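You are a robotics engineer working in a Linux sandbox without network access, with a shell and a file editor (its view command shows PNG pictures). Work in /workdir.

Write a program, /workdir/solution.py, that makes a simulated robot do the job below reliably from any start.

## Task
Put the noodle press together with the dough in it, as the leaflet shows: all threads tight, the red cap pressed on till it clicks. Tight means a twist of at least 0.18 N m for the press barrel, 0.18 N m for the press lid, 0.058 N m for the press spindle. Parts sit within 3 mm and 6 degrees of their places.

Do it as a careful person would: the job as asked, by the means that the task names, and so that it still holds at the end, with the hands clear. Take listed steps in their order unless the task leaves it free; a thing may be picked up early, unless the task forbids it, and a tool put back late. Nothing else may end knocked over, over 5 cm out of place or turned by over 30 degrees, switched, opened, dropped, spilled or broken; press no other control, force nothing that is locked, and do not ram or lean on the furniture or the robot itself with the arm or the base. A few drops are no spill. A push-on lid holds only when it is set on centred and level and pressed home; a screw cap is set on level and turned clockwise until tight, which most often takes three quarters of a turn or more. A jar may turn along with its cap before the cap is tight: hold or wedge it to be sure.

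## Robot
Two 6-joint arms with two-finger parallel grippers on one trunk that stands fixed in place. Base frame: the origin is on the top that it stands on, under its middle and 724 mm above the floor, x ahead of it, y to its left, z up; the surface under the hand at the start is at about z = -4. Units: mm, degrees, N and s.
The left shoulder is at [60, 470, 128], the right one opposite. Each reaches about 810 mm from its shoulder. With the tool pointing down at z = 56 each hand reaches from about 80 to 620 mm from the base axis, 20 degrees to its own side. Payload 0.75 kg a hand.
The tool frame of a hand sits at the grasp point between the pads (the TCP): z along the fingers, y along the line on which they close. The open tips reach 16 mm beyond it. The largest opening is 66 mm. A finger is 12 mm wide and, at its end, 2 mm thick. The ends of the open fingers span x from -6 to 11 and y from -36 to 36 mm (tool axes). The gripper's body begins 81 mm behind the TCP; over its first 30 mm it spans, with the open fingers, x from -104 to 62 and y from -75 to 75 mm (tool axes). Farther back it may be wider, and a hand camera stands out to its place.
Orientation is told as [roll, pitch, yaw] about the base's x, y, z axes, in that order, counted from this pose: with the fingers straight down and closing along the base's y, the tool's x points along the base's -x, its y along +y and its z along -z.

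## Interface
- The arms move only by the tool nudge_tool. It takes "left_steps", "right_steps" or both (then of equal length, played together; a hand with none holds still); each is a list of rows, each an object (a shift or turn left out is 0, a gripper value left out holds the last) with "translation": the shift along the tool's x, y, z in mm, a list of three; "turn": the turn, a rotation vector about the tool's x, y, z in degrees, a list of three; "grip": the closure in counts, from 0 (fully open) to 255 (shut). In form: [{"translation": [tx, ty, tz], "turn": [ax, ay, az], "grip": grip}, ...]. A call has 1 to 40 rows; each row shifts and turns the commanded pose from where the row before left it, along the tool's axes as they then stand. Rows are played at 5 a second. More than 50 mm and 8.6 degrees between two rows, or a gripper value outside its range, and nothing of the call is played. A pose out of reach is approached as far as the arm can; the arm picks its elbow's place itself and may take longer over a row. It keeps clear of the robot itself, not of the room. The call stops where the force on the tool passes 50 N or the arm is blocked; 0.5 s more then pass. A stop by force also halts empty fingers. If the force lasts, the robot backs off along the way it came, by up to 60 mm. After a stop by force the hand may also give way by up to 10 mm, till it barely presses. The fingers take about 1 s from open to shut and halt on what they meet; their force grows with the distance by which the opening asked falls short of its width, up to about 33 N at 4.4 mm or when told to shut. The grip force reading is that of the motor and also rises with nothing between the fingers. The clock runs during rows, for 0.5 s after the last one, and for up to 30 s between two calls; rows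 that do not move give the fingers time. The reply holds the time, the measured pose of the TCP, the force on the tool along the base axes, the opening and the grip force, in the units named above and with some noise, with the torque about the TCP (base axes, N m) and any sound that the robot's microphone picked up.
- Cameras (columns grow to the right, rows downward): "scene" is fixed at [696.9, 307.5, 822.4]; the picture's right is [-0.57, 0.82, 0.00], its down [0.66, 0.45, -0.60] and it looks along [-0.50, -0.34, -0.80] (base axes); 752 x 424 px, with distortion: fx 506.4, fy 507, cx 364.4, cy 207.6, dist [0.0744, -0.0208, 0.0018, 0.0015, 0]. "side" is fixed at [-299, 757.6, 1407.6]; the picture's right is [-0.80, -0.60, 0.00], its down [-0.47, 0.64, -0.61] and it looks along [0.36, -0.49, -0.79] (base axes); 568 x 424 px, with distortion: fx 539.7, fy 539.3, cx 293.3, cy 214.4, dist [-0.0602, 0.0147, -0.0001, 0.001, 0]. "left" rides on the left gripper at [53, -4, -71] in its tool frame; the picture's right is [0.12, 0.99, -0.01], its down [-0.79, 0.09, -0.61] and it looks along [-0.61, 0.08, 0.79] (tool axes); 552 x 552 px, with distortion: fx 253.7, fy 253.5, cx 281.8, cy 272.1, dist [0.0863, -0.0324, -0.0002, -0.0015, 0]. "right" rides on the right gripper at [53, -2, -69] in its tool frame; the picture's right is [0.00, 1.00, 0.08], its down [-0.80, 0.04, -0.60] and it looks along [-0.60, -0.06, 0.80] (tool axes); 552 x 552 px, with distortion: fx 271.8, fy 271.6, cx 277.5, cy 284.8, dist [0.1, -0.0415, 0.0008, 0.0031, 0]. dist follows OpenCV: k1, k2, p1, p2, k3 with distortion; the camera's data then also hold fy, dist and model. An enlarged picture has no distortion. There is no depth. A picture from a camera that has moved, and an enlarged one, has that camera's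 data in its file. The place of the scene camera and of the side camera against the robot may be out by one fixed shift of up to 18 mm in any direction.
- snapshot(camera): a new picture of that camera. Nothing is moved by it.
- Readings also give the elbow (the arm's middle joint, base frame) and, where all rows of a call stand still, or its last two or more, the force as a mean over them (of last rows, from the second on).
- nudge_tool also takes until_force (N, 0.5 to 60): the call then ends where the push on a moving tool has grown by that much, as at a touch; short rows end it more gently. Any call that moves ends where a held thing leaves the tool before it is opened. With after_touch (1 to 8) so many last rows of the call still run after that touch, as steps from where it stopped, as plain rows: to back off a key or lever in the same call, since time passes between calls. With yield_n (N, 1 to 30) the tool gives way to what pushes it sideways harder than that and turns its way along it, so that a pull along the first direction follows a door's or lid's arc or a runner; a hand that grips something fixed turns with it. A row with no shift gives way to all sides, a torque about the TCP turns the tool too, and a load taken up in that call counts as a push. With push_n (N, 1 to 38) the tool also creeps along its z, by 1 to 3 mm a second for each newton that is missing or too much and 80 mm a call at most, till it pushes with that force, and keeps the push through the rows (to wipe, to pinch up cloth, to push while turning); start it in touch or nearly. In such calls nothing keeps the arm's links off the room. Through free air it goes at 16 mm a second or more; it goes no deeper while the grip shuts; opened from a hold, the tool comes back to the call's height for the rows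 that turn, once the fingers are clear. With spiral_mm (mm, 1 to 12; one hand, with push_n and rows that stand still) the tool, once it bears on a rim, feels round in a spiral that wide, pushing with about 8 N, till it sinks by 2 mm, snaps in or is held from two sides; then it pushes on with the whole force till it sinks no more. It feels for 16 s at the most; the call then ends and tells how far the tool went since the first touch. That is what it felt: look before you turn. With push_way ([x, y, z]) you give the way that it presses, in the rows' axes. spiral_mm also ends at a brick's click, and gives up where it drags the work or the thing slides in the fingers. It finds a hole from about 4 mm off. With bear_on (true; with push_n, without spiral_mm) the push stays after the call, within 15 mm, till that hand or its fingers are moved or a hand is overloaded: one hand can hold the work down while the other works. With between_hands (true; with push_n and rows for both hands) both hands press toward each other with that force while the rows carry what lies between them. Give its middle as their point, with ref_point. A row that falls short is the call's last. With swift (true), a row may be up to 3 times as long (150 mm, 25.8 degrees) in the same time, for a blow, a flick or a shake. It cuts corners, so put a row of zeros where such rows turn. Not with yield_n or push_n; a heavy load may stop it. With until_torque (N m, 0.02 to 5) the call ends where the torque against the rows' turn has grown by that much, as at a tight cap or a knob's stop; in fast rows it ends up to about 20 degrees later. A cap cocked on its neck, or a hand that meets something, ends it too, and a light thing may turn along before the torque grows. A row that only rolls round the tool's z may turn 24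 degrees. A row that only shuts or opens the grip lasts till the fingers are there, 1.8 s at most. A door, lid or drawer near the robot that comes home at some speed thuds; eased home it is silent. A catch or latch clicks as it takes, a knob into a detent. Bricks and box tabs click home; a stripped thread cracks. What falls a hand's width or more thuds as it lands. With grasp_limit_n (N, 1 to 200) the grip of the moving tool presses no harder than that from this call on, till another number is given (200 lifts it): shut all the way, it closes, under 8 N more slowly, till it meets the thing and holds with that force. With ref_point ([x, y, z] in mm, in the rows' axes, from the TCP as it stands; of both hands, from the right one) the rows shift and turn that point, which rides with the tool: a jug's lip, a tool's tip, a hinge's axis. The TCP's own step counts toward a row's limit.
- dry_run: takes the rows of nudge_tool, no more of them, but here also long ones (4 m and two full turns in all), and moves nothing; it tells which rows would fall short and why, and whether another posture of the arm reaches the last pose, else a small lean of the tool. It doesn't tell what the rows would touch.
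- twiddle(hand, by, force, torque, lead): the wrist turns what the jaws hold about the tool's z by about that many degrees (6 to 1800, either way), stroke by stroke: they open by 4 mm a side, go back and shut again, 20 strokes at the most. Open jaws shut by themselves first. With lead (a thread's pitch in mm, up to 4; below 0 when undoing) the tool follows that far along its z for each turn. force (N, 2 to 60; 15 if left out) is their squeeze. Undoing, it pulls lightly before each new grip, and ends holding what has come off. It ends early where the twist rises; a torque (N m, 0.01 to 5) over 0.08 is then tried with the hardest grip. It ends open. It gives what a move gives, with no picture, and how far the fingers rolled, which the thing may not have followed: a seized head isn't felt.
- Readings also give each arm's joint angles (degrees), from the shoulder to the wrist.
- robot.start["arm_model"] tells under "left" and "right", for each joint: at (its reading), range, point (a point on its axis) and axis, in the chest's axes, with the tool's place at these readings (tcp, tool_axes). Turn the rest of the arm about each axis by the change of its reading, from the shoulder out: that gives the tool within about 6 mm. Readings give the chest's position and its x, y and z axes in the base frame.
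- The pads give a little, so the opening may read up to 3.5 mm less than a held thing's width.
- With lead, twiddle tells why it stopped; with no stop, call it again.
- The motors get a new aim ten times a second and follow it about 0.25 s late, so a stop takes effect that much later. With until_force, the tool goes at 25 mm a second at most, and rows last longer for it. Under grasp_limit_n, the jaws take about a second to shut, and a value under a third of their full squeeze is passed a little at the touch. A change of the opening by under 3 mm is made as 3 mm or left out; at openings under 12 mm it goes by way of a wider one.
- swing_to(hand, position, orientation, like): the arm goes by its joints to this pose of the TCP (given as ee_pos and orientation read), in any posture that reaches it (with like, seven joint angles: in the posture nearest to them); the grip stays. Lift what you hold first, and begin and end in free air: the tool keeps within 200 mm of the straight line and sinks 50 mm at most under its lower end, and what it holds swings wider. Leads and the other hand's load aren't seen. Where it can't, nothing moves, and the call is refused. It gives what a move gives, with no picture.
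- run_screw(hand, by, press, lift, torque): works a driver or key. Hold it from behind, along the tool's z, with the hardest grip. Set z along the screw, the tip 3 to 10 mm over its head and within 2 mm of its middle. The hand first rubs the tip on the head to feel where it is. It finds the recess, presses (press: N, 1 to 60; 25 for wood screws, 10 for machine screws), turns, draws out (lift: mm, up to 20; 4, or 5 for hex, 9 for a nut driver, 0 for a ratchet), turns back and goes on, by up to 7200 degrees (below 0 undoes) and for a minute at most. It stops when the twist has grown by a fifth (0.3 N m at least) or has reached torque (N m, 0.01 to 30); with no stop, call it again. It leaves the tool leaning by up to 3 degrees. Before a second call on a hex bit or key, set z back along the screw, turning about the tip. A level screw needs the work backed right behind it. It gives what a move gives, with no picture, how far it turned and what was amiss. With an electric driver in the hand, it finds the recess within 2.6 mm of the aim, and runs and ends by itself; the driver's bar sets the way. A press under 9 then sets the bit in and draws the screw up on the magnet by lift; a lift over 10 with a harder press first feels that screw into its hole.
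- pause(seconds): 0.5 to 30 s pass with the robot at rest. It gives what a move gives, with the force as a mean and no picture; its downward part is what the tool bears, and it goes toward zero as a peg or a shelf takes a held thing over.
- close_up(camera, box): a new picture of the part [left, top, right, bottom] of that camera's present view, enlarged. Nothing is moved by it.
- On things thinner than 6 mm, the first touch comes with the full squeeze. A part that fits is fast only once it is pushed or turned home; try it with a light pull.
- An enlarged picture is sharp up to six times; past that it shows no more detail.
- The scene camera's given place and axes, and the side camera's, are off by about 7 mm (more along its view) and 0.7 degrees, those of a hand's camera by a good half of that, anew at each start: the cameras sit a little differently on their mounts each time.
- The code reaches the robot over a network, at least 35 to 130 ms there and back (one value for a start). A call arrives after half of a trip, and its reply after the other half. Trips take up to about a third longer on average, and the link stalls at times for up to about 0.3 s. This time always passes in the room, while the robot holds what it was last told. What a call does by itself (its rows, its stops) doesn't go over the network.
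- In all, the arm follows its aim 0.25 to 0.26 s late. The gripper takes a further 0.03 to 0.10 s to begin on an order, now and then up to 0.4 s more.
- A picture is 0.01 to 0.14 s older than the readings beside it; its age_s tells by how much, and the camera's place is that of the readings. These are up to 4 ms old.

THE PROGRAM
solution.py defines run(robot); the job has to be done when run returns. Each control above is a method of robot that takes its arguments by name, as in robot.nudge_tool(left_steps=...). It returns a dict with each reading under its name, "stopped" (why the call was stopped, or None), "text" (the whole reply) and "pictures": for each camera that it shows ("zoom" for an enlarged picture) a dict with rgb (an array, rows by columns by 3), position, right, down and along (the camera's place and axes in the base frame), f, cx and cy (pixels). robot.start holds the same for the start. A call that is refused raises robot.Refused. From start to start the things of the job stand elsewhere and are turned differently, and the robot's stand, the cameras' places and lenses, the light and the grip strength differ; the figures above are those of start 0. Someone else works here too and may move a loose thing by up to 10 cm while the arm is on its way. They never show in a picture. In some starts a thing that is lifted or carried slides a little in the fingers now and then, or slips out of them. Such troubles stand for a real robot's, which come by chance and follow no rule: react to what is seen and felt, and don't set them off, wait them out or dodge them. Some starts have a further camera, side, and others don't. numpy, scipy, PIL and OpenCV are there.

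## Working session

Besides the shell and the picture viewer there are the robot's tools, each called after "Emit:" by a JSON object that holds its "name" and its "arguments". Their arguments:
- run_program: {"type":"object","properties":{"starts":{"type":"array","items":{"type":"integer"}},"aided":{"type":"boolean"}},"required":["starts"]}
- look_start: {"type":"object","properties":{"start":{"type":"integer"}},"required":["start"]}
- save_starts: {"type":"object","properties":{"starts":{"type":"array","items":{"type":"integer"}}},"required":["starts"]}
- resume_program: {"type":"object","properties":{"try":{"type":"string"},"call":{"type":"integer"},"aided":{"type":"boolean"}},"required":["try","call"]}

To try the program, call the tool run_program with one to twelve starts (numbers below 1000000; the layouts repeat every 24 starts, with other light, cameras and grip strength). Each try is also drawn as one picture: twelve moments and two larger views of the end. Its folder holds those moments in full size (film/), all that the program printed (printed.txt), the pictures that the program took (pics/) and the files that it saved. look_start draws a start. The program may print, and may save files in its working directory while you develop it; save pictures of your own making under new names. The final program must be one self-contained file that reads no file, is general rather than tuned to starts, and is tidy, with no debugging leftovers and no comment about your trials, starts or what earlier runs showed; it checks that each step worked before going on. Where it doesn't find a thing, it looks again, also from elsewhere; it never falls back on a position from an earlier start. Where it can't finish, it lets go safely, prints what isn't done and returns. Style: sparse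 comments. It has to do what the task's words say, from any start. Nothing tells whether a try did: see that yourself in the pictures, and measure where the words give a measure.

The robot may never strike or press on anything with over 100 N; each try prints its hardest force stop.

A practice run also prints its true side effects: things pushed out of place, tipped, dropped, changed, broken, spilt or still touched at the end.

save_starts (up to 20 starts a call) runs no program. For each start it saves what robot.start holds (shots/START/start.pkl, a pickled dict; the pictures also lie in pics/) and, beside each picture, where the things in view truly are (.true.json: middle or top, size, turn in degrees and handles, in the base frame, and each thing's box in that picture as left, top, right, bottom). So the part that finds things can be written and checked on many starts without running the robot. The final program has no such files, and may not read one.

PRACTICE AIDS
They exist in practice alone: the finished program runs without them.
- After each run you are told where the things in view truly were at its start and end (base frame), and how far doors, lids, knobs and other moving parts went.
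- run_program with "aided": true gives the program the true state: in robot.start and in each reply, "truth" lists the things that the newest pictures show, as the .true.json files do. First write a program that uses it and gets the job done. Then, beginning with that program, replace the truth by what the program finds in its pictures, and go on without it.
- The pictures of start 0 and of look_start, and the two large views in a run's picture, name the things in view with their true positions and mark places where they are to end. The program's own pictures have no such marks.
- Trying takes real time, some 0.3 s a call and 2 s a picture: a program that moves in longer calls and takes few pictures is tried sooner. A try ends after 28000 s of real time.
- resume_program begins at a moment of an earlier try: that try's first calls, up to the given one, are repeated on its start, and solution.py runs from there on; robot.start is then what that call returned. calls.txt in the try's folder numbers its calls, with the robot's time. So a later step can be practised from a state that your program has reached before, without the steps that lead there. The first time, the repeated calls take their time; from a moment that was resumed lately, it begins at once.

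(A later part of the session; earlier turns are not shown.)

View /workdir/runs/040_start152/film.png

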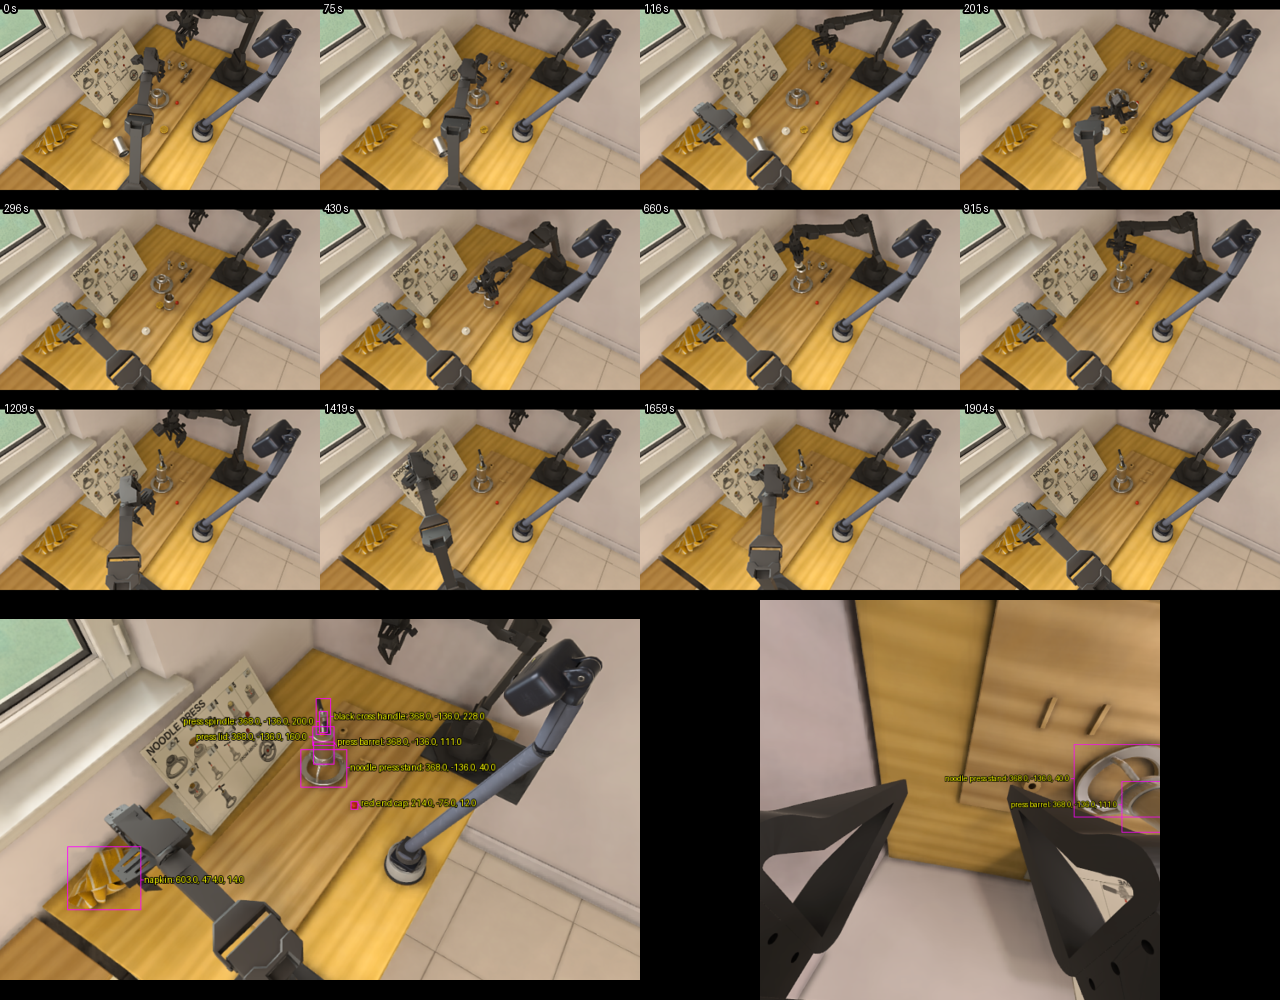

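```bash
cd /workdir && cat src/m_job.py src/l_press.py
```

```text
# ---------------------------------------------------------------- the job

class Job(Assembler):
    @property
    def missing(self):
        return self.parts[len(self.press):]

    def prepare(self):
        for arm in self.arms:
            if arm.mount is arm.given_mount and not any(calibrate_mount(arm, roll) for roll in (0, 50, 100)):
                raise Trouble(f"the {arm.name} camera does not show its fingers clearly")
        for _ in range(3):
            self.survey(with_board=True)
            rough = [arm for arm in self.arms if self.calibration.count(arm) < 4]
            if not rough:
                break
            for arm in rough:
                self.orbit(arm)
        self.need(*self.parts)
        self.fixtures = [carry(self.spindle.pose, ring(40, 0, 12)), carry(self.handle.pose, ring(50, 0, 12))]

    def need(self, *parts):
        for part in parts:
            if part.lost:
                raise Trouble(f"the {part.name} was not found")

    def take_dough_out(self):
        """The fingers cannot reach the dough inside the barrel, so the barrel comes off first."""
        for part in filter(self.on_press, (self.barrel, self.dough)):
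            if part.twist:
                self.unscrew(part)
            self.take(self.right, part, self.usual_hold(part))
            self.put_away(self.right)

    def fit(self, part):
        if len(self.press) == 1 and not self.on_press(part):
            self.need(self.stand)
            self.place_stand()
        if part.lost or self.stand.lost or self.on_press(part):
            self.look_on_press(part)
        self.need(part)
        if part is self.barrel and self.on_press(self.dough):
            self.take_dough_out()
        if not self.on_press(part) or not (part.twist or self.seated(part, 4 if part is self.cap else 2)):
            if not self.on_press(part):
                self.bring(part)
            self.take(self.right, part, self.usual_hold(part))
            self.insert(part)
        if part.twist:
            self.tighten(part, self.screw(part))
        if part is self.cap and not self.right.clicked and self.seated(part, 4):
            self.push_cap()
        if not self.seated(part):
            raise Trouble(f"the {part.name} is not in its place")
        if part is self.dough and self.off_centre(part) > 2.5:
            print("Setback: the dough landed against the barrel's wall")
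            self.press.remove(self.barrel)
        else:
            self.join(part)

    def come_clear(self):
        """Set down what is held and lift both hands away."""
        for arm in sorted(self.arms, key=lambda a: a.tool[2, 3]):
            part = arm.held
            if part and self.engaged(part):
                self.open(arm, max(part.width + 16, arm.gap + 12))
            elif part and not self.still_holds(arm):
                self.open(arm, self.opening(self.hold))
                part.put(arm, shift(z=self.level - self.cloud(part)[:, 2].min()) @ part.pose)
                part.lost = part.fallen = True
            elif part:
                arm.bear(0)
            else:
                self.open(arm, arm.gap + 12)
            hand = self.hand_cloud(arm)
            arm.follow([self.raised(arm, arm.q, hand, min(carry(arm.tool, hand)[:, 2].min() + 45, 290))], 8)
            if arm.held:
                self.put_away(arm)
            self.park(arm)

    def persist(self, step, *parts):
        search = False
        for attempt in range(12):
            try:
                if attempt:
                    self.come_clear()
                if search:
                    self.survey()
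                return step(*parts)
            except (Trouble, ValueError) as trouble:
                print("Setback:", trouble)
                search = not isinstance(trouble, NoRoom) or attempt % 3 == 2
        raise Trouble("too many setbacks")


def run(robot):
    job = Job(robot)
    try:
        job.persist(job.prepare)
        for _ in range(20):
            if job.missing:
                job.persist(job.fit, job.missing[0])
    except Trouble as trouble:
        print("Giving up:", trouble)
    try:
        job.come_clear()
    except Trouble as trouble:
        print("The hands may not be clear:", trouble)
    if job.missing:
        print("Not fitted:", ", ".join(part.name for part in job.missing))
    else:
        print("The noodle press is assembled.")


# ---------------------------------------------------------------- fitting parts to the press

FIRST_ROLL, LAST_ROLL = -160.0, 160.0


class Assembler(Planner):
    """Fits parts to the press with the right hand."""

    def rolled(self, pose, roll):
        """The turn about the vertical that gives the tool at this pose this roll of the wrist."""
        return heading(pose[:3, 3] - self.right.shoulder) + 180 - roll - heading(pose[:3, 0])

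    def carrying(self, height, roll):
        """The tool's pose that puts the held part on the press's axis at this height."""
        pose, grip = self.stand.pose @ shift(z=height * self.scale), inv(self.right.held.pose) @ self.right.tool
        return pose @ turn(Z, self.rolled(frame(pose @ grip, pose[:3, 3]), roll)) @ grip

    def offset(self, part):
        """How far the part is from the press's axis, and how far above its seat."""
        x, y, z = carry(inv(self.stand.pose), part.pose[:3, 3])
        return math.hypot(x, y), z - part.seat * self.scale

    def engaged(self, part):
        """Whether the part may have caught on the press, so that lifting it would lift the press."""
        across, above = self.offset(part)
        catches = part.twist or part is self.cap
        return catches and across < 25 and above < (part.entry - part.seat) * self.scale - 2

    def offer(self, roll, across):
        """Bring the held part to just above where it enters the press."""
        arm, part = self.right, self.right.held
        self.travel(arm, arm.joints_for(self.carrying(part.entry + 22, roll) @ shift(x=-12 - part.width / 3), 0))
        self.check_held(arm)
        self.check_press(self.right)
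        if part is self.handle:
            pose = self.carrying(part.entry, roll) @ inv(arm.tool) @ part.pose
            roll += wrapped(heading(pose[:3, 0]) - heading(self.spindle.pose[:3, 0]), 90)
        for attempt in range(1, 5):
            arm.glide(self.carrying(part.entry + 14, roll))
            arm.settle(self.carrying(part.entry + 4, roll), (inv(arm.tool) @ part.pose)[:3, 3], across, 2)
            if self.locate_press(arm, 2) and self.measure_held(arm) and self.offset(part)[0] < across + 0.3 * attempt:
                return roll
        raise Trouble(f"the {part.name} could not be lined up")

    def insert(self, part):
        arm, roll = self.right, FIRST_ROLL if part.twist else 115 * (part is self.handle)
        if part is self.cap:
            arm.clicked = False
            roll = np.clip(wrapped(180 + wrapped(self.rolled(self.handle.pose, 90), 180)), -155, 155)
        roll = self.offer(roll, {self.dough: 0.9, self.handle: 0.5, self.cap: 0.5}.get(part, 0.7))
        tips = carry(inv(part.pose) @ arm.tool, TIP)[2] / self.scale
        height = {self.dough: part.entry - tips + 4, self.die: part.seat - 1, self.handle: part.seat - 2,
                  self.spindle: part.entry - 8, self.cap: part.entry - 4}.get(part, part.seat + 3)
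        arm.glide(self.carrying(height, roll), 3, free=False)
        if part.twist:
            return self.first_stroke()
        if part is self.dough and self.offset(part)[0] > 0.5:
            arm.glide(self.carrying(height + 9, roll), 6, free=False)
            arm.settle(self.carrying(height, roll), (inv(arm.tool) @ part.pose)[:3, 3], 0.5, 2)
        if part is self.cap:
            self.press_home(30)
        self.let_go(arm, {self.piston: arm.gap + 7, self.dough: WIDEST}.get(part, self.opening(self.hold)))
        if part in (self.dough, self.cap):
            part.put(arm, self.stand.pose @ shift(z=part.seat * self.scale))

    def press_home(self, most):
        for force in range(6, most + 1, 4):
            self.right.bear(force)
            if self.right.clicked:
                return self.right.bear(force + 3)

    def push_cap(self):
        """Press on the cap's dome with both fingertips, which cannot slide off as a grip can."""
        arm = self.right
        goal = self.hand_at(self.stand.pose, Hold(self.cap.seat + self.cap.height, 0, aside=3.7))
        goal = goal @ turn(Z, -self.rolled(goal, math.degrees(arm.q[5])))
        arm.glide(shift(z=18) @ goal)
        arm.set_gap(6)
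        arm.settle(shift(z=5) @ goal, TIP, 0.8, 2)
        arm.glide(shift(z=-2) @ goal, 3, free=False)
        self.press_home(66)
        arm.bear(0)
        arm.glide(shift(z=25) @ goal, 8)
        arm.set_gap(36)
        if not arm.clicked:
            raise Trouble("the cap did not click")

    def look_on_press(self, part):
        """Come over the press and see whether the part is on it."""
        arm, seat = self.right, self.stand.pose @ shift(z=part.seat * self.scale)
        pose = self.hand_at(self.stand.pose, Hold(max(part.seat + part.height, part.entry) + 30, 0))
        self.park(self.left)
        self.travel(arm, arm.joints_for(pose @ turn(Z, -self.rolled(pose, 0)), 0))
        self.check_press(self.right)
        if part.lost:
            part.put(arm, seat)
            part.lost = part.fallen = False
        if self.on_press(part) and not self.locate(arm, part, 15):
            part.lost = part.fallen = True

    def seated(self, part, slack=2):
        """Whether the part is seen in its place; the camera judges less well along its line of sight."""
        self.check_press(self.right)
        if not self.locate(self.right, part, 8):
            part.lost = part.fallen = True
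            raise Trouble(f"the {part.name} is not on the press")
        miss = self.middle(part) - self.middle(part, self.stand.pose @ shift(z=part.seat * self.scale))
        ray = unit(self.middle(part) - self.right.camera[:3, 3])
        slack += 2.5 * (part is self.dough)
        return length(np.cross(miss, ray)) < slack and abs(miss @ ray) < 7 and tilt_of(part.pose) < 5

    def off_centre(self, part):
        """How far the part is from the press's axis, by looks from opposite sides, whose errors cancel."""
        places = []
        for roll in (-90, 90):
            self.roll_to(roll, 23)
            self.seated(part)
            places.append(part.pose[:2, 3] - self.stand.pose[:2, 3])
        return length(np.mean(places, axis=0))

    def join(self, part):
        self.press.append(part)
        part.attach(self.stand, shift(z=part.seat * self.scale)
                    @ turn(Z, heading((inv(self.stand.pose) @ part.pose)[:3, 0])))

    def roll_to(self, roll, pace, **options):
        """Roll the wrist by pace degrees a row; true if the twist stopped it."""
        aim = self.right.aim
        rows = 1 + int(abs(roll - math.degrees(aim[5])) / pace)
        return self.twist(np.linspace(aim, np.r_[aim[:5], math.radians(roll)], rows + 1)[1:], **options)

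    def twist(self, aims, **options):
        try:
            self.right.steer(aims, still=0, **options)
        except Trouble:
            if "torque" not in self.right.reply["stopped"]:
                raise
            return True
        return False

    def first_stroke(self):
        """Turn the held part about its own axis, however it sits in the fingers, till its thread has taken."""
        arm, part = self.right, self.right.held
        height = part.seat + self.offset(part)[1] / self.scale
        path = np.array([arm.joints_for(self.carrying(height, roll), math.radians(roll))
                         for roll in np.linspace(FIRST_ROLL, LAST_ROLL, 40)])
        arm.bear(5)
        self.twist(path[1:] - path[0] + arm.aim, until_torque=0.1)

    def regrip(self, part, roll, tips, width):
        arm = self.right
        self.open(arm, width * self.scale + 16)
        self.roll_to(roll, 23)
        if not self.locate(arm, part, 5):
            raise Trouble(f"the {part.name} is not on the press")
        goal = self.hand_at(self.resting(part), Hold(tips, width, aside=0))
        goal = goal @ turn(Z, -self.rolled(goal, roll))
        miss = arm.miss(goal, TIP)
        if length(miss[:2]) > 1.0 or abs(miss[2]) > 2 or length(miss[3:5]) > 0.015:
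            arm.glide(shift(z=9 - min(miss[2], 0)) @ goal, 6)
            arm.settle(goal, TIP, 1.0, 1.5)
        self.shut(arm, part, width)
        part.put(arm, part.pose, held=True)

    def screw(self, part):
        """Turn the part down, stroke by stroke; gives the torque reading of turning it freely."""
        arm, readings = self.right, [0.13]
        for stroke in range(8):
            self.regrip(part, FIRST_ROLL, part.tips, part.width)
            arm.bear(5)
            if self.roll_to(LAST_ROLL, 15 if stroke < 2 else 8, until_torque=0.035 + part.twist / 3):
                break
            readings.append(arm.reply["right_moment"][2])
        return np.median(readings)

    def unscrew(self, part):
        """Turn the part back till it is seen to have risen, and some strokes more."""
        arm, rises = self.right, []
        while len(rises) < 12:
            self.regrip(part, LAST_ROLL, part.tips, part.width)
            rises.append(self.offset(part)[1])
            if rises[-1] < rises[0] + 1:
                arm.bear(17)
                self.roll_to(LAST_ROLL - 30, 3)
            arm.bear(0)
            self.roll_to(FIRST_ROLL, 15)
            if sum(rise > 3 for rise in rises) == 4:
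                return self.let_go(arm, WIDEST)
        raise Trouble(f"the {part.name} does not come off")

    def tighten(self, part, free):
        """Turn on in small steps, pressing down so that the stand stays, till the twist is well over that asked."""
        arm = self.right
        tips, width = (3, 62) if part is self.lid else (part.tips, part.width)
        for push in (5, 8, 3) if part is self.spindle else (11, 17, 7):
            self.regrip(part, np.clip(math.degrees(arm.q[5]), FIRST_ROLL, 120), tips, width)
            arm.bear(push)
            twists = [0.0]
            while len(twists) < 24 and np.mean(twists[-2:]) < 0.13 + 1.2 * part.twist:
                self.roll_to(math.degrees(arm.aim[5]) + 1.2, 3)
                twists.append(arm.reply["right_moment"][2] - free)
            if np.convolve(twists, [0.5, 0.5]).max() > 0.085 + part.twist:
                return self.let_go(arm, width * self.scale + 16)
        raise Trouble(f"the {part.name} is not tight")
```

```bash
cd /workdir && cat src/a_base.py src/e_arm.py src/j_hands.py
```

```text
import collections
import functools
import itertools
import math

import cv2
import numpy as np
from scipy.spatial.transform import Rotation

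X, Y, Z = np.eye(3)
DOWN = np.diag([-1.0, 1.0, -1.0])


# ---------------------------------------------------------------- frames

def unit(v):
    return v / np.maximum(np.linalg.norm(v, axis=-1, keepdims=True), 1e-12)


def length(v):
    return float(np.linalg.norm(v))


def apart(a, b):
    """The distance between points as seen from above."""
    return np.linalg.norm((np.asarray(a) - b)[..., :2], axis=-1)


def best_of(marked):
    return max(marked, key=lambda entry: entry[0])


def rot(vector):
    return cv2.Rodrigues(np.asarray(vector, float))[0]


def rotvec(matrix):
    return Rotation.from_matrix(matrix[:3, :3]).as_rotvec()


def frame(axes=None, at=(0, 0, 0)):
    m = np.eye(4)
    if axes is not None:
        m[:3, :3] = axes[:3, :3]
    m[:3, 3] = at
    return m


def rigid(m):
    """The frame with its axes set square again."""
    return frame(rot(rotvec(m)), m[:3, 3])


def shift(x=0.0, y=0.0, z=0.0):
    return frame(at=(x, y, z))


def turn(axis, degrees):
    return frame(rot(np.asarray(axis) * math.radians(degrees)))


def inv(m):
    return frame(m[:3, :3].T, -m[:3, :3].T @ m[:3, 3])


def carry(m, points):
    return np.asarray(points, float) @ m[:3, :3].T + m[:3, 3]


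def moved(m, twist):
    """The frame shifted by twist[:3] and turned about its own origin by twist[3:]."""
    return frame(rot(twist[3:6]) @ m[:3, :3], m[:3, 3] + twist[:3])


def difference(a, b):
    return np.r_[a[:3, 3] - b[:3, 3], rotvec(a[:3, :3] @ b[:3, :3].T)]


def angle_between(a, b):
    return math.degrees(math.atan2(length(np.cross(a, b)), float(np.dot(a, b))))


def heading(v):
    return math.degrees(math.atan2(v[1], v[0]))


def wrapped(degrees, period=360.0):
    return (degrees + period / 2) % period - period / 2


def swing(a, b):
    """The least rotation that takes direction a to direction b."""
    return turn(unit(np.cross(a, b)), angle_between(a, b))


# ---------------------------------------------------------------- arms

LINKS = np.array([[0, 0, 0], [0, 0, 0], [59.55, 0, 300], [0, 0, 200], [0, 0, 100], [0, 0, 199.72]])
JOINT_AXES = (Z, Y, Y, Z, Y, Z)
JOINT_LOW = np.radians([-170, -23, 34, -130, 14, -171])
JOINT_HIGH = np.radians([170, 66, 165, 130, 123, 171])
USUAL_JOINTS = np.radians([0, 20, 70, 0, 90, 0])
# Prior spread of joint offsets, joint gains, sag per N m, base shift and camera mount.
ERROR_SPREAD = np.r_[np.radians([2, 1, 1, 4, 2.5, 1.5]), [0.003] * 6, np.radians([0.03, 0.1]),
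                     [1.5] * 3, [0.4, 0.3, 0.6], np.radians([0.1] * 3)]
GIVE = np.radians([0, 0.165, 0.14, 0.5, 0.5, 0])
WIDEST = 66.0


class Trouble(Exception):
    """A step did not go as planned."""


class NoRoom(Trouble):
    """A closer look showed that another plan is needed."""


class Kinematics:
    """One arm's chain, as its motors read it and, with the estimated errors, as it truly stands."""

    def __init__(self, shoulder):
        self.shoulder = shoulder
        self.errors = np.zeros(len(ERROR_SPREAD))

    def forward(self, q):
        axes, at, lines = np.eye(3), self.shoulder, []
        for link, axis, angle in zip(LINKS, JOINT_AXES, q):
            at = at + axes @ link
            axes = axes @ rot(axis * angle)
            lines.append((axes @ axis, at))
        return frame(axes, at), *np.swapaxes(lines, 0, 1)

    def inverse(self, pose, roll=0.0):
        wrist = pose[:3, 3] - LINKS[5, 2] * pose[:3, 2] - self.shoulder
        upper, fore, far = length(LINKS[2]), 300.0, length(wrist)
        crook = math.atan2(LINKS[2, 0], LINKS[2, 2])
        bend = math.acos(max(-1.0, min(1.0, (far ** 2 - upper ** 2 - fore ** 2) / (2 * upper * fore))))
        lean = math.acos(wrist[2] / far) - math.atan2(fore * math.sin(bend), upper + fore * math.cos(bend))
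        waist = math.atan2(wrist[1], wrist[0])
        m = (rot(Z * waist) @ rot(Y * (lean + bend))).T @ pose[:3, :3]
        return np.array([waist, lean - crook, bend + crook, math.atan2(m[1, 2], m[0, 2]),
                         math.acos(np.clip(m[2, 2], -1, 1)),
                         roll + wrapped(math.atan2(m[2, 1], -m[2, 0]) - roll, 2 * math.pi)])

    def jacobian(self, q, point):
        _, axes, origins = self.forward(q)
        return np.hstack([np.cross(axes, point - origins), axes]).T

    def gravity(self, q, load=0.0):
        pose, axes, o = self.forward(q)
        centres = np.array([0.3 * o[1] + 0.7 * o[2], (o[2] + o[3]) / 2, (o[3] + o[4]) / 2,
                            carry(pose, [-8, 0, -116]), o[5]])
        weights = 0.00981 * np.array([0.8, 0.32, 0.41, 0.72, load]) * (np.arange(1, 6) >= np.arange(6)[:, None])
        lever = weights @ centres - weights.sum(1)[:, None] * o
        return lever[:, 0] * axes[:, 1] - lever[:, 1] * axes[:, 0]

    def error_terms(self, q, load):
        return np.hstack([np.eye(6), np.diag(q - USUAL_JOINTS), np.diag(self.gravity(q, load) - 4)[:, 1:3]])

    def true_pose(self, q, load=0.0):
        return shift(*self.errors[14:17]) @ self.forward(q + self.error_terms(q, load) @ self.errors[:14])[0]

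    def true_inverse(self, pose, roll=0.0, load=0.0):
        q = self.inverse(shift(*-self.errors[14:17]) @ pose, roll)
        return q - self.error_terms(q - self.errors[:6], load) @ self.errors[:14]

    def lag(self, q, load):
        """How far the joints' aims have to lead them: against gravity, and either way against friction."""
        torque = self.gravity(q, load)
        return -GIVE * torque, np.radians([0.27, 0.12 + 0.075 * abs(torque[1]), 0.42, 0.07, 0.05, 0.25])


def within_limits(q, margin=0.0):
    return bool(np.all(q > JOINT_LOW + math.radians(margin)) and np.all(q < JOINT_HIGH - math.radians(margin)))


def dense(stops):
    return np.vstack([stops[0]] + [np.linspace(a, b, 2 + int((abs(b - a) * [20, 20, 20, 8, 8, 6]).max()))[1:]
                                   for a, b in zip(stops, stops[1:])])


def row(step):
    return {"translation": step[:3, 3].tolist(), "turn": np.degrees(rotvec(step)).tolist()}


class Arm(Kinematics):
    def __init__(self, robot, name):
        start, model = robot.start, robot.start["arm_model"][name]
        chest = frame(np.array(start["chest axes"]).T, start["chest position"])
        super().__init__(np.round(chest[:3, 3]) + model["point"][1])
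        self.robot, self.name, self.side = robot, name, np.sign(self.shoulder[1])
        self.lens = start["pictures"].get(name) or robot.snapshot(camera=name)["pictures"][name]
        tool = chest @ frame(np.array(model["tool_axes"]).T, model["tcp"])
        self.given_mount = inv(rigid(tool)) @ camera_pose(self.lens)
        self.mount = self.given_mount
        self.load, self.held, self.clicked, self.dead_ends = 0.0, None, False, []
        self.read(start)
        self.forget_aim()

    def read(self, reply):
        self.reply = reply
        self.gap = reply[self.name + "_finger_gap"]
        axes = Rotation.from_euler("xyz", reply[self.name + "_orientation"], degrees=True).as_matrix() @ DOWN
        pose = frame(axes, reply[self.name + "_ee_pos"])
        q = np.radians(np.delete(reply[self.name + "_joint angles"], 2))
        q[[0, 3, 5]] *= -self.side
        weight = np.repeat([1 / 0.08, 1 / 0.0007], 3)
        self.q = q + np.linalg.lstsq(np.vstack([self.jacobian(q, pose[:3, 3]) * weight[:, None], np.eye(6) / 0.0005]),
                                     np.r_[difference(pose, self.forward(q)[0]) * weight, np.zeros(6)], rcond=None)[0]
        return reply

    @property
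    def tool(self):
        return self.true_pose(self.q, self.load)

    @property
    def camera(self):
        return self.tool @ moved(self.mount, self.errors[17:])

    def joints_for(self, pose, roll=None):
        return self.true_inverse(pose, self.q[5] if roll is None else roll, self.load)

    def play(self, rows, **options):
        try:
            self.read(self.robot.nudge_tool(**{self.name + "_steps": rows}, **options))
        except self.robot.Refused as refusal:
            self.forget_aim()
            raise Trouble(f"a move of the {self.name} arm was refused: {refusal}") from refusal
        self.clicked |= "snap" in self.reply["text"] or "click" in self.reply["text"]
        if self.reply["stopped"]:
            self.forget_aim()
        return self.reply

    def forget_aim(self):
        self.aim, self.unsure = self.q + self.lag(self.q, self.load)[0], True

    def steer(self, aims, still=1, **options):
        """Play rows through these joint aims."""
        poses = [self.forward(q)[0] for q in [self.aim, *aims]]
        rows = [row(inv(a) @ b) for a, b in zip(poses, poses[1:])] + [{}] * still
        self.aim = aims[-1]
        for first in range(0, len(rows), 40):
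            if self.play(rows[first:first + 40], **options)["stopped"]:
                raise Trouble(f"the {self.name} arm was stopped: {self.reply['stopped']}")

    def follow(self, path, speed=30.0, free=True):
        """Follow a path of joint readings, at most speed mm a row, easing in and out."""
        path = dense([self.q, *path])
        poses = [self.forward(q)[0] for q in path]
        steps = np.array([difference(b, a) for a, b in zip(poses, poses[1:])])
        cost = np.maximum(np.linalg.norm(steps[:, :3], axis=1) / speed, np.linalg.norm(steps[:, 3:], axis=1) / 0.125)
        cost = np.r_[0, np.cumsum(np.maximum(cost, abs(np.diff(path[:, 2])) / 0.12) + 1e-6)]
        pace = np.convolve(np.ones(math.ceil(cost[-1])), np.ones(3 if cost[-1] * speed > 12 else 2))
        marks = np.cumsum(pace) / pace.sum() * cost[-1]
        aims, last = [], self.q
        sag, friction = self.lag(last, self.load)
        way = np.clip((self.aim - last - sag) / friction, -1, 1)
        for q in np.array([np.interp(marks, cost, joint) for joint in path.T]).T:
            sag, friction = self.lag(q, self.load)
            way, last = np.clip(way + 6 * (q - last) / friction, -1, 1), q
            aims.append(q + sag + 0.95 * way * friction)
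        self.steer(aims)
        if free:
            self.learn_aim(poses[-1])

    def learn_aim(self, expected):
        """The commanded pose cannot be read, so it is tracked by where free moves end."""
        miss = difference(self.forward(self.q)[0], expected)
        self.unsure |= length(miss[:3]) > 5 or length(miss[3:]) > 0.025
        miss *= 1 if self.unsure else np.repeat([0.4, 0.15], 3)
        self.aim, self.unsure = self.inverse(moved(self.forward(self.aim)[0], miss), self.aim[5]), False

    def line(self, start, goal, roll):
        step = difference(goal, start)
        path = []
        for share in np.linspace(0, 1, 2 + int(length(step[:3]) / 12 + length(step[3:]) / 0.1))[1:]:
            path.append(self.joints_for(moved(start, share * step), roll))
            roll = path[-1][5]
        return path

    def glide(self, goal, speed=12.0, free=True):
        self.follow(self.line(self.tool, goal, self.q[5]), speed, free)

    def miss(self, goal, point):
        return difference(goal @ shift(*point), self.tool @ shift(*point))

    def settle(self, goal, point, across, height, tries=6):
        """Come down to the goal. The joints stick on short moves, so a miss is mended by a new approach."""
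        for attempt in range(tries):
            if attempt:
                self.glide(shift(z=9) @ goal, 6, free=False)
            self.glide(goal, 6 if attempt else 10)
            miss, slack = self.miss(goal, point), 1 + 0.12 * attempt
            if length(miss[:2]) < across * slack and abs(miss[2]) < height * slack and length(miss[3:]) < 0.02:
                return True
        return False

    def bear(self, force):
        """Press straight down from where the tool stands, with about this force."""
        torque = -force / 1000 * self.jacobian(self.q, self.forward(self.q)[0][:3, 3])[2]
        sag, friction = self.lag(self.q, self.load)
        aim = self.q + sag + GIVE * torque + 0.6 * friction * np.clip(torque, -1, 1)
        self.steer(list(np.linspace(self.aim, np.r_[aim[:5], self.aim[5]], 2 + int(force / 5))[1:]), still=0)

    def set_gap(self, gap, force=200):
        grip = int(np.clip(round(255 * (1 - gap / WIDEST)), 0, 255))
        self.play([{"grip": grip}, {}, {}], grasp_limit_n=force)

    def snap_round(self, points):
        lens, p = self.lens, carry(inv(self.camera), points)
        p = np.clip(p[:, :2] / np.maximum(p[:, 2:], 5), -1.15, 1.15)
        r = np.minimum((p ** 2).sum(1, keepdims=True), 1.3)
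        p = p * (1 + lens["dist"][0] * r + lens["dist"][1] * r * r) * lens["f"] + [lens["cx"], lens["cy"]]
        p /= len(lens["rgb"])
        side = np.clip(np.ptp(p, axis=0).max(), 0.2, 1)
        return self.snap(*np.clip((p.min(0) + p.max(0) - side) / 2, 0, 1 - side), side)

    def snap(self, left, top, side):
        """An enlarged picture of a square, given in shares of the hand camera's view."""
        left, top, side = (int(share * len(self.lens["rgb"])) for share in (left, top, side))
        box = [left, top, left + side, top + side]
        picture = self.robot.close_up(camera=self.name, box=box)["pictures"]["zoom"]
        self.q = self.inverse(camera_pose(picture) @ inv(self.given_mount), self.q[5])
        view = View(picture["rgb"], picture["f"], (picture["cx"], picture["cy"]), self.camera)
        Fingers(self.gap).cover(view, self.tool)
        return view


def camera_pose(picture):
    return rigid(frame(np.array([picture["right"], picture["down"], picture["along"]]).T, picture["position"]))


# ---------------------------------------------------------------- taking and setting down

# The fingers cross the part's axis at this height and tilt, and their tips end depth beyond it.
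Hold = collections.namedtuple("Hold", "height width tilt depth aside", defaults=(0, 0, TIP[0]))
EASIEST = 18.0


class Handler(Seeker):
    """Takes parts from the board and sets them down again."""

    def hand_at(self, pose, hold, yaw=0):
        return (pose @ shift(z=hold.height * self.scale) @ turn(Z, yaw + 180 * (hold.tilt < 0)) @ turn(Y, hold.tilt)
                @ frame(DOWN) @ shift(-hold.aside, 0, hold.depth - TIP[2]))

    def usual_hold(self, part):
        return Hold(part.tips, part.width, aside=0 if part.twist else TIP[0])

    def opening(self, hold):
        return min(WIDEST, hold.width * self.scale + 16)

    def ease(self, arm, part, hold, poses):
        """Marks for bringing the hand down to each of these poses; below zero it cannot be done."""
        fingers, obstacles, marks = finger_cloud(self.opening(hold)), self.obstacles(part), []
        for pose in poses:
            q, mark = arm.joints_for(pose, 0), -100.0
            above = (arm.joints_for(p, q[5]) for p in (shift(z=part.rise) @ pose, pose @ shift(z=-part.rise)))
            if within_limits(q, 13 if part is self.stand else 5) and all(within_limits(p, 3) for p in above):
                tips = carry(pose, fingers)
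                room = min(self.clearance(self.arm_cloud(arm, q, np.vstack([PALM, fingers])), obstacles) - 3,
                           carry(pose, PALM)[:, 2].min() - self.level - 9,
                           20 * ((tips - self.grounded(tips))[:, 2].min() + 7))
                strain = 0.1 * abs(q[5]) + 2 * max(0, 0.95 - q[2]) + max(0, 0.5 - q[4])
                barred = any(length((pose[:3, 3] - at) * [1, 1, 0.3]) < 25 for at in arm.dead_ends)
                mark = min(room, EASIEST) / (1 + strain) - 100 * barred
            marks.append(mark)
        return np.array(marks)

    def grasps(self, arm, part, hold):
        """The best mark and yaw for taking the part with this hold."""
        pose = self.grasp_frame(part)
        yaws = (0, 180) if part is self.handle else (0,) if 30 < tilt_of(pose) < 170 else range(0, 360, 20)
        return best_of(zip(self.ease(arm, part, hold, [self.hand_at(pose, hold, yaw) for yaw in yaws]), yaws))

    def grasp_frame(self, part):
        """The part's pose, spun so that its x points up if it lies and ahead if it stands."""
        pose = self.resting(part)
        if part is self.handle:
            return pose
        return pose @ turn(Z, heading(pose[2 if 30 < tilt_of(pose) < 170 else 0, :2]))

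    def shut(self, arm, part, width):
        arm.set_gap(0, part.force)
        for _ in range(2):
            if part is self.dough and width * self.scale - arm.gap < 2.2:
                arm.set_gap(arm.gap + 10, part.force)
                arm.set_gap(0, part.force)
        if arm.gap < width / 3:
            part.miss()
        if not -2.5 < width * self.scale - arm.gap < (9 if part is self.dough else 5.5):
            raise Trouble(f"the fingers did not close on the {part.name}")
        arm.held = part

    def open(self, arm, gap):
        if arm.held:
            arm.held.put(arm, arm.held.pose)
        arm.held, arm.load = None, 0.0
        arm.bear(0)
        arm.set_gap(gap)

    def grasp(self, arm, part, hold):
        self.park(self.arms[arm is self.left])
        arm.set_gap(self.opening(hold))
        for attempt in range(4):
            mark, yaw = self.grasps(arm, part, hold)
            if mark < 0:
                raise NoRoom(f"there is no room to take the {part.name}")
            planned = self.hand_at(self.grasp_frame(part), hold, yaw)
            self.travel(arm, arm.joints_for(shift(z=part.rise) @ planned, 0))
            if not self.locate(arm, part, 12) and not (self.locate(arm, part, 45) and self.locate(arm, part)):
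                part.miss()
                raise Trouble(f"the {part.name} is not where it was")
            goal = self.hand_at(self.grasp_frame(part), hold, yaw)
            near = self.neighbours(part, 95) if mark < 13 and not attempt else []
            for other in near:
                self.locate(arm, other, 18)
            if not near and apart(goal[:3, 3], planned[:3, 3]) < 10 and length(difference(goal, planned)[3:]) < 0.15:
                break
        else:
            raise Trouble(f"the {part.name} does not keep still")
        arm.glide(shift(z=12) @ goal)
        arm.settle(goal, TIP, 1.0, 1.2)
        self.shut(arm, part, hold.width)
        held = inv(arm.tool) @ (self.grasp_frame(part) @ turn(Z, yaw) if abs(hold.tilt) > 35 else self.resting(part))
        held[1, 3] -= carry(held, Z * hold.height * self.scale)[1]
        arm.load, self.hold = part.mass, hold
        part.moves, part.fallen = part.moves + 1, False
        part.put(arm, arm.tool @ held, held=True)

    def take(self, arm, part, hold):
        self.grasp(arm, part, hold)
        lift = 40 + 40 * (part is self.barrel) if part is self.spindle or self.on_press(part) else 25
        arm.glide(shift(z=lift) @ arm.tool, 8)
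        self.check_held(arm)

    def still_holds(self, arm):
        arm.set_gap(0, arm.held.force)
        return arm.gap > self.hold.width / 3 and self.measure_held(arm)

    def check_held(self, arm):
        if arm.gap < self.hold.width / 3 or not self.measure_held(arm):
            raise Trouble(f"the {arm.held.name} is not in the hand")

    def placing(self, arm, part, hold, spot, tilt):
        """The best mark and pose for leaving the part at this spot and tilt."""
        poses = [shift(*spot) @ turn(Z, yaw) @ self.rest(part, tilt) for yaw in range(0, 360, 20)]
        marks = self.ease(arm, part, hold, [self.hand_at(pose, hold) for pose in poses])
        if tilt > 70 and marks.max() > 0:
            later = [self.hand_at(pose, hold._replace(tilt=way * (tilt - 38))) for way in (-1, 1) for pose in poses]
            marks = np.minimum(marks, 3 * self.ease(arm, part, hold, later).reshape(2, -1).max(0))
        return best_of(zip(marks, poses))

    def set_down(self, arm, pose):
        part = arm.held
        self.travel(arm, arm.joints_for(shift(z=25) @ self.hand_at(pose, self.hold), 0))
        self.check_held(arm)
        goal = frame(swing(part.pose[:3, 2], pose[:3, 2]) @ part.pose, pose[:3, 3]) @ inv(part.pose) @ arm.tool
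        arm.glide(shift(z=8) @ goal, 8)
        arm.glide(shift(z=-3) @ goal, 3, free=False)
        if part.pose[2, 3] > pose[2, 3] + 6:
            raise Trouble(f"something is in the way of the {part.name}")
        self.let_go(arm, self.opening(self.hold))
        part.fallen = tilt_of(pose) > 10
        if not self.locate(arm, part, 30 if part.fallen else 10):
            part.fallen = True
            raise Trouble(f"the {part.name} did not stay where it was put")

    def let_go(self, arm, gap):
        rise = arm.held.rise
        self.open(arm, gap)
        arm.glide(arm.tool @ shift(z=-rise), 8)
```

```bash
cd /workdir && cat runs/040_start152/printed.txt | head -20; grep -n -i "refus" runs/040_start152/calls.txt | cut -c1-300; ls runs/040_start152 runs/040_start152/pics | head -30; ls runs/040_start152/pics | wc -l; sed -n 1,5p runs/040_start152/calls.txt | cut -c1-250
```

```text
Setback: a move of the right arm was refused: row 24 steps farther than a row can; nothing moved
Setback: the handle is not on the press
Setback: the handle was not found
Setback: the handle was not found
Setback: the handle was not found
Setback: the handle was not found
Setback: the handle was not found
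Setback: the handle was not found
Setback: the handle was not found
Setback: the handle was not found
Setback: the handle was not found
Setback: the handle was not found
Setback: the handle was not found
Giving up: too many setbacks
Not fitted: handle, cap
runs/040_start152:
calls.txt
film
film.png
pics
printed.txt
solution.py

runs/040_start152/pics:
000_left.json
000_left.png
000_right.json
000_right.png
000_scene.json
000_scene.png
000_side.json
000_side.png
003_zoom.json
003_zoom.png
006_zoom.json
006_zoom.png
009_zoom.json
009_zoom.png
012_zoom.json
012_zoom.png
014_zoom.json
014_zoom.png
015_zoom.json
015_zoom.png
018_zoom.json
780
1 2.9 s nudge_tool
2 4.7 s nudge_tool
3 4.8 s close_up
4 6.6 s nudge_tool
5 6.7 s close_up
```

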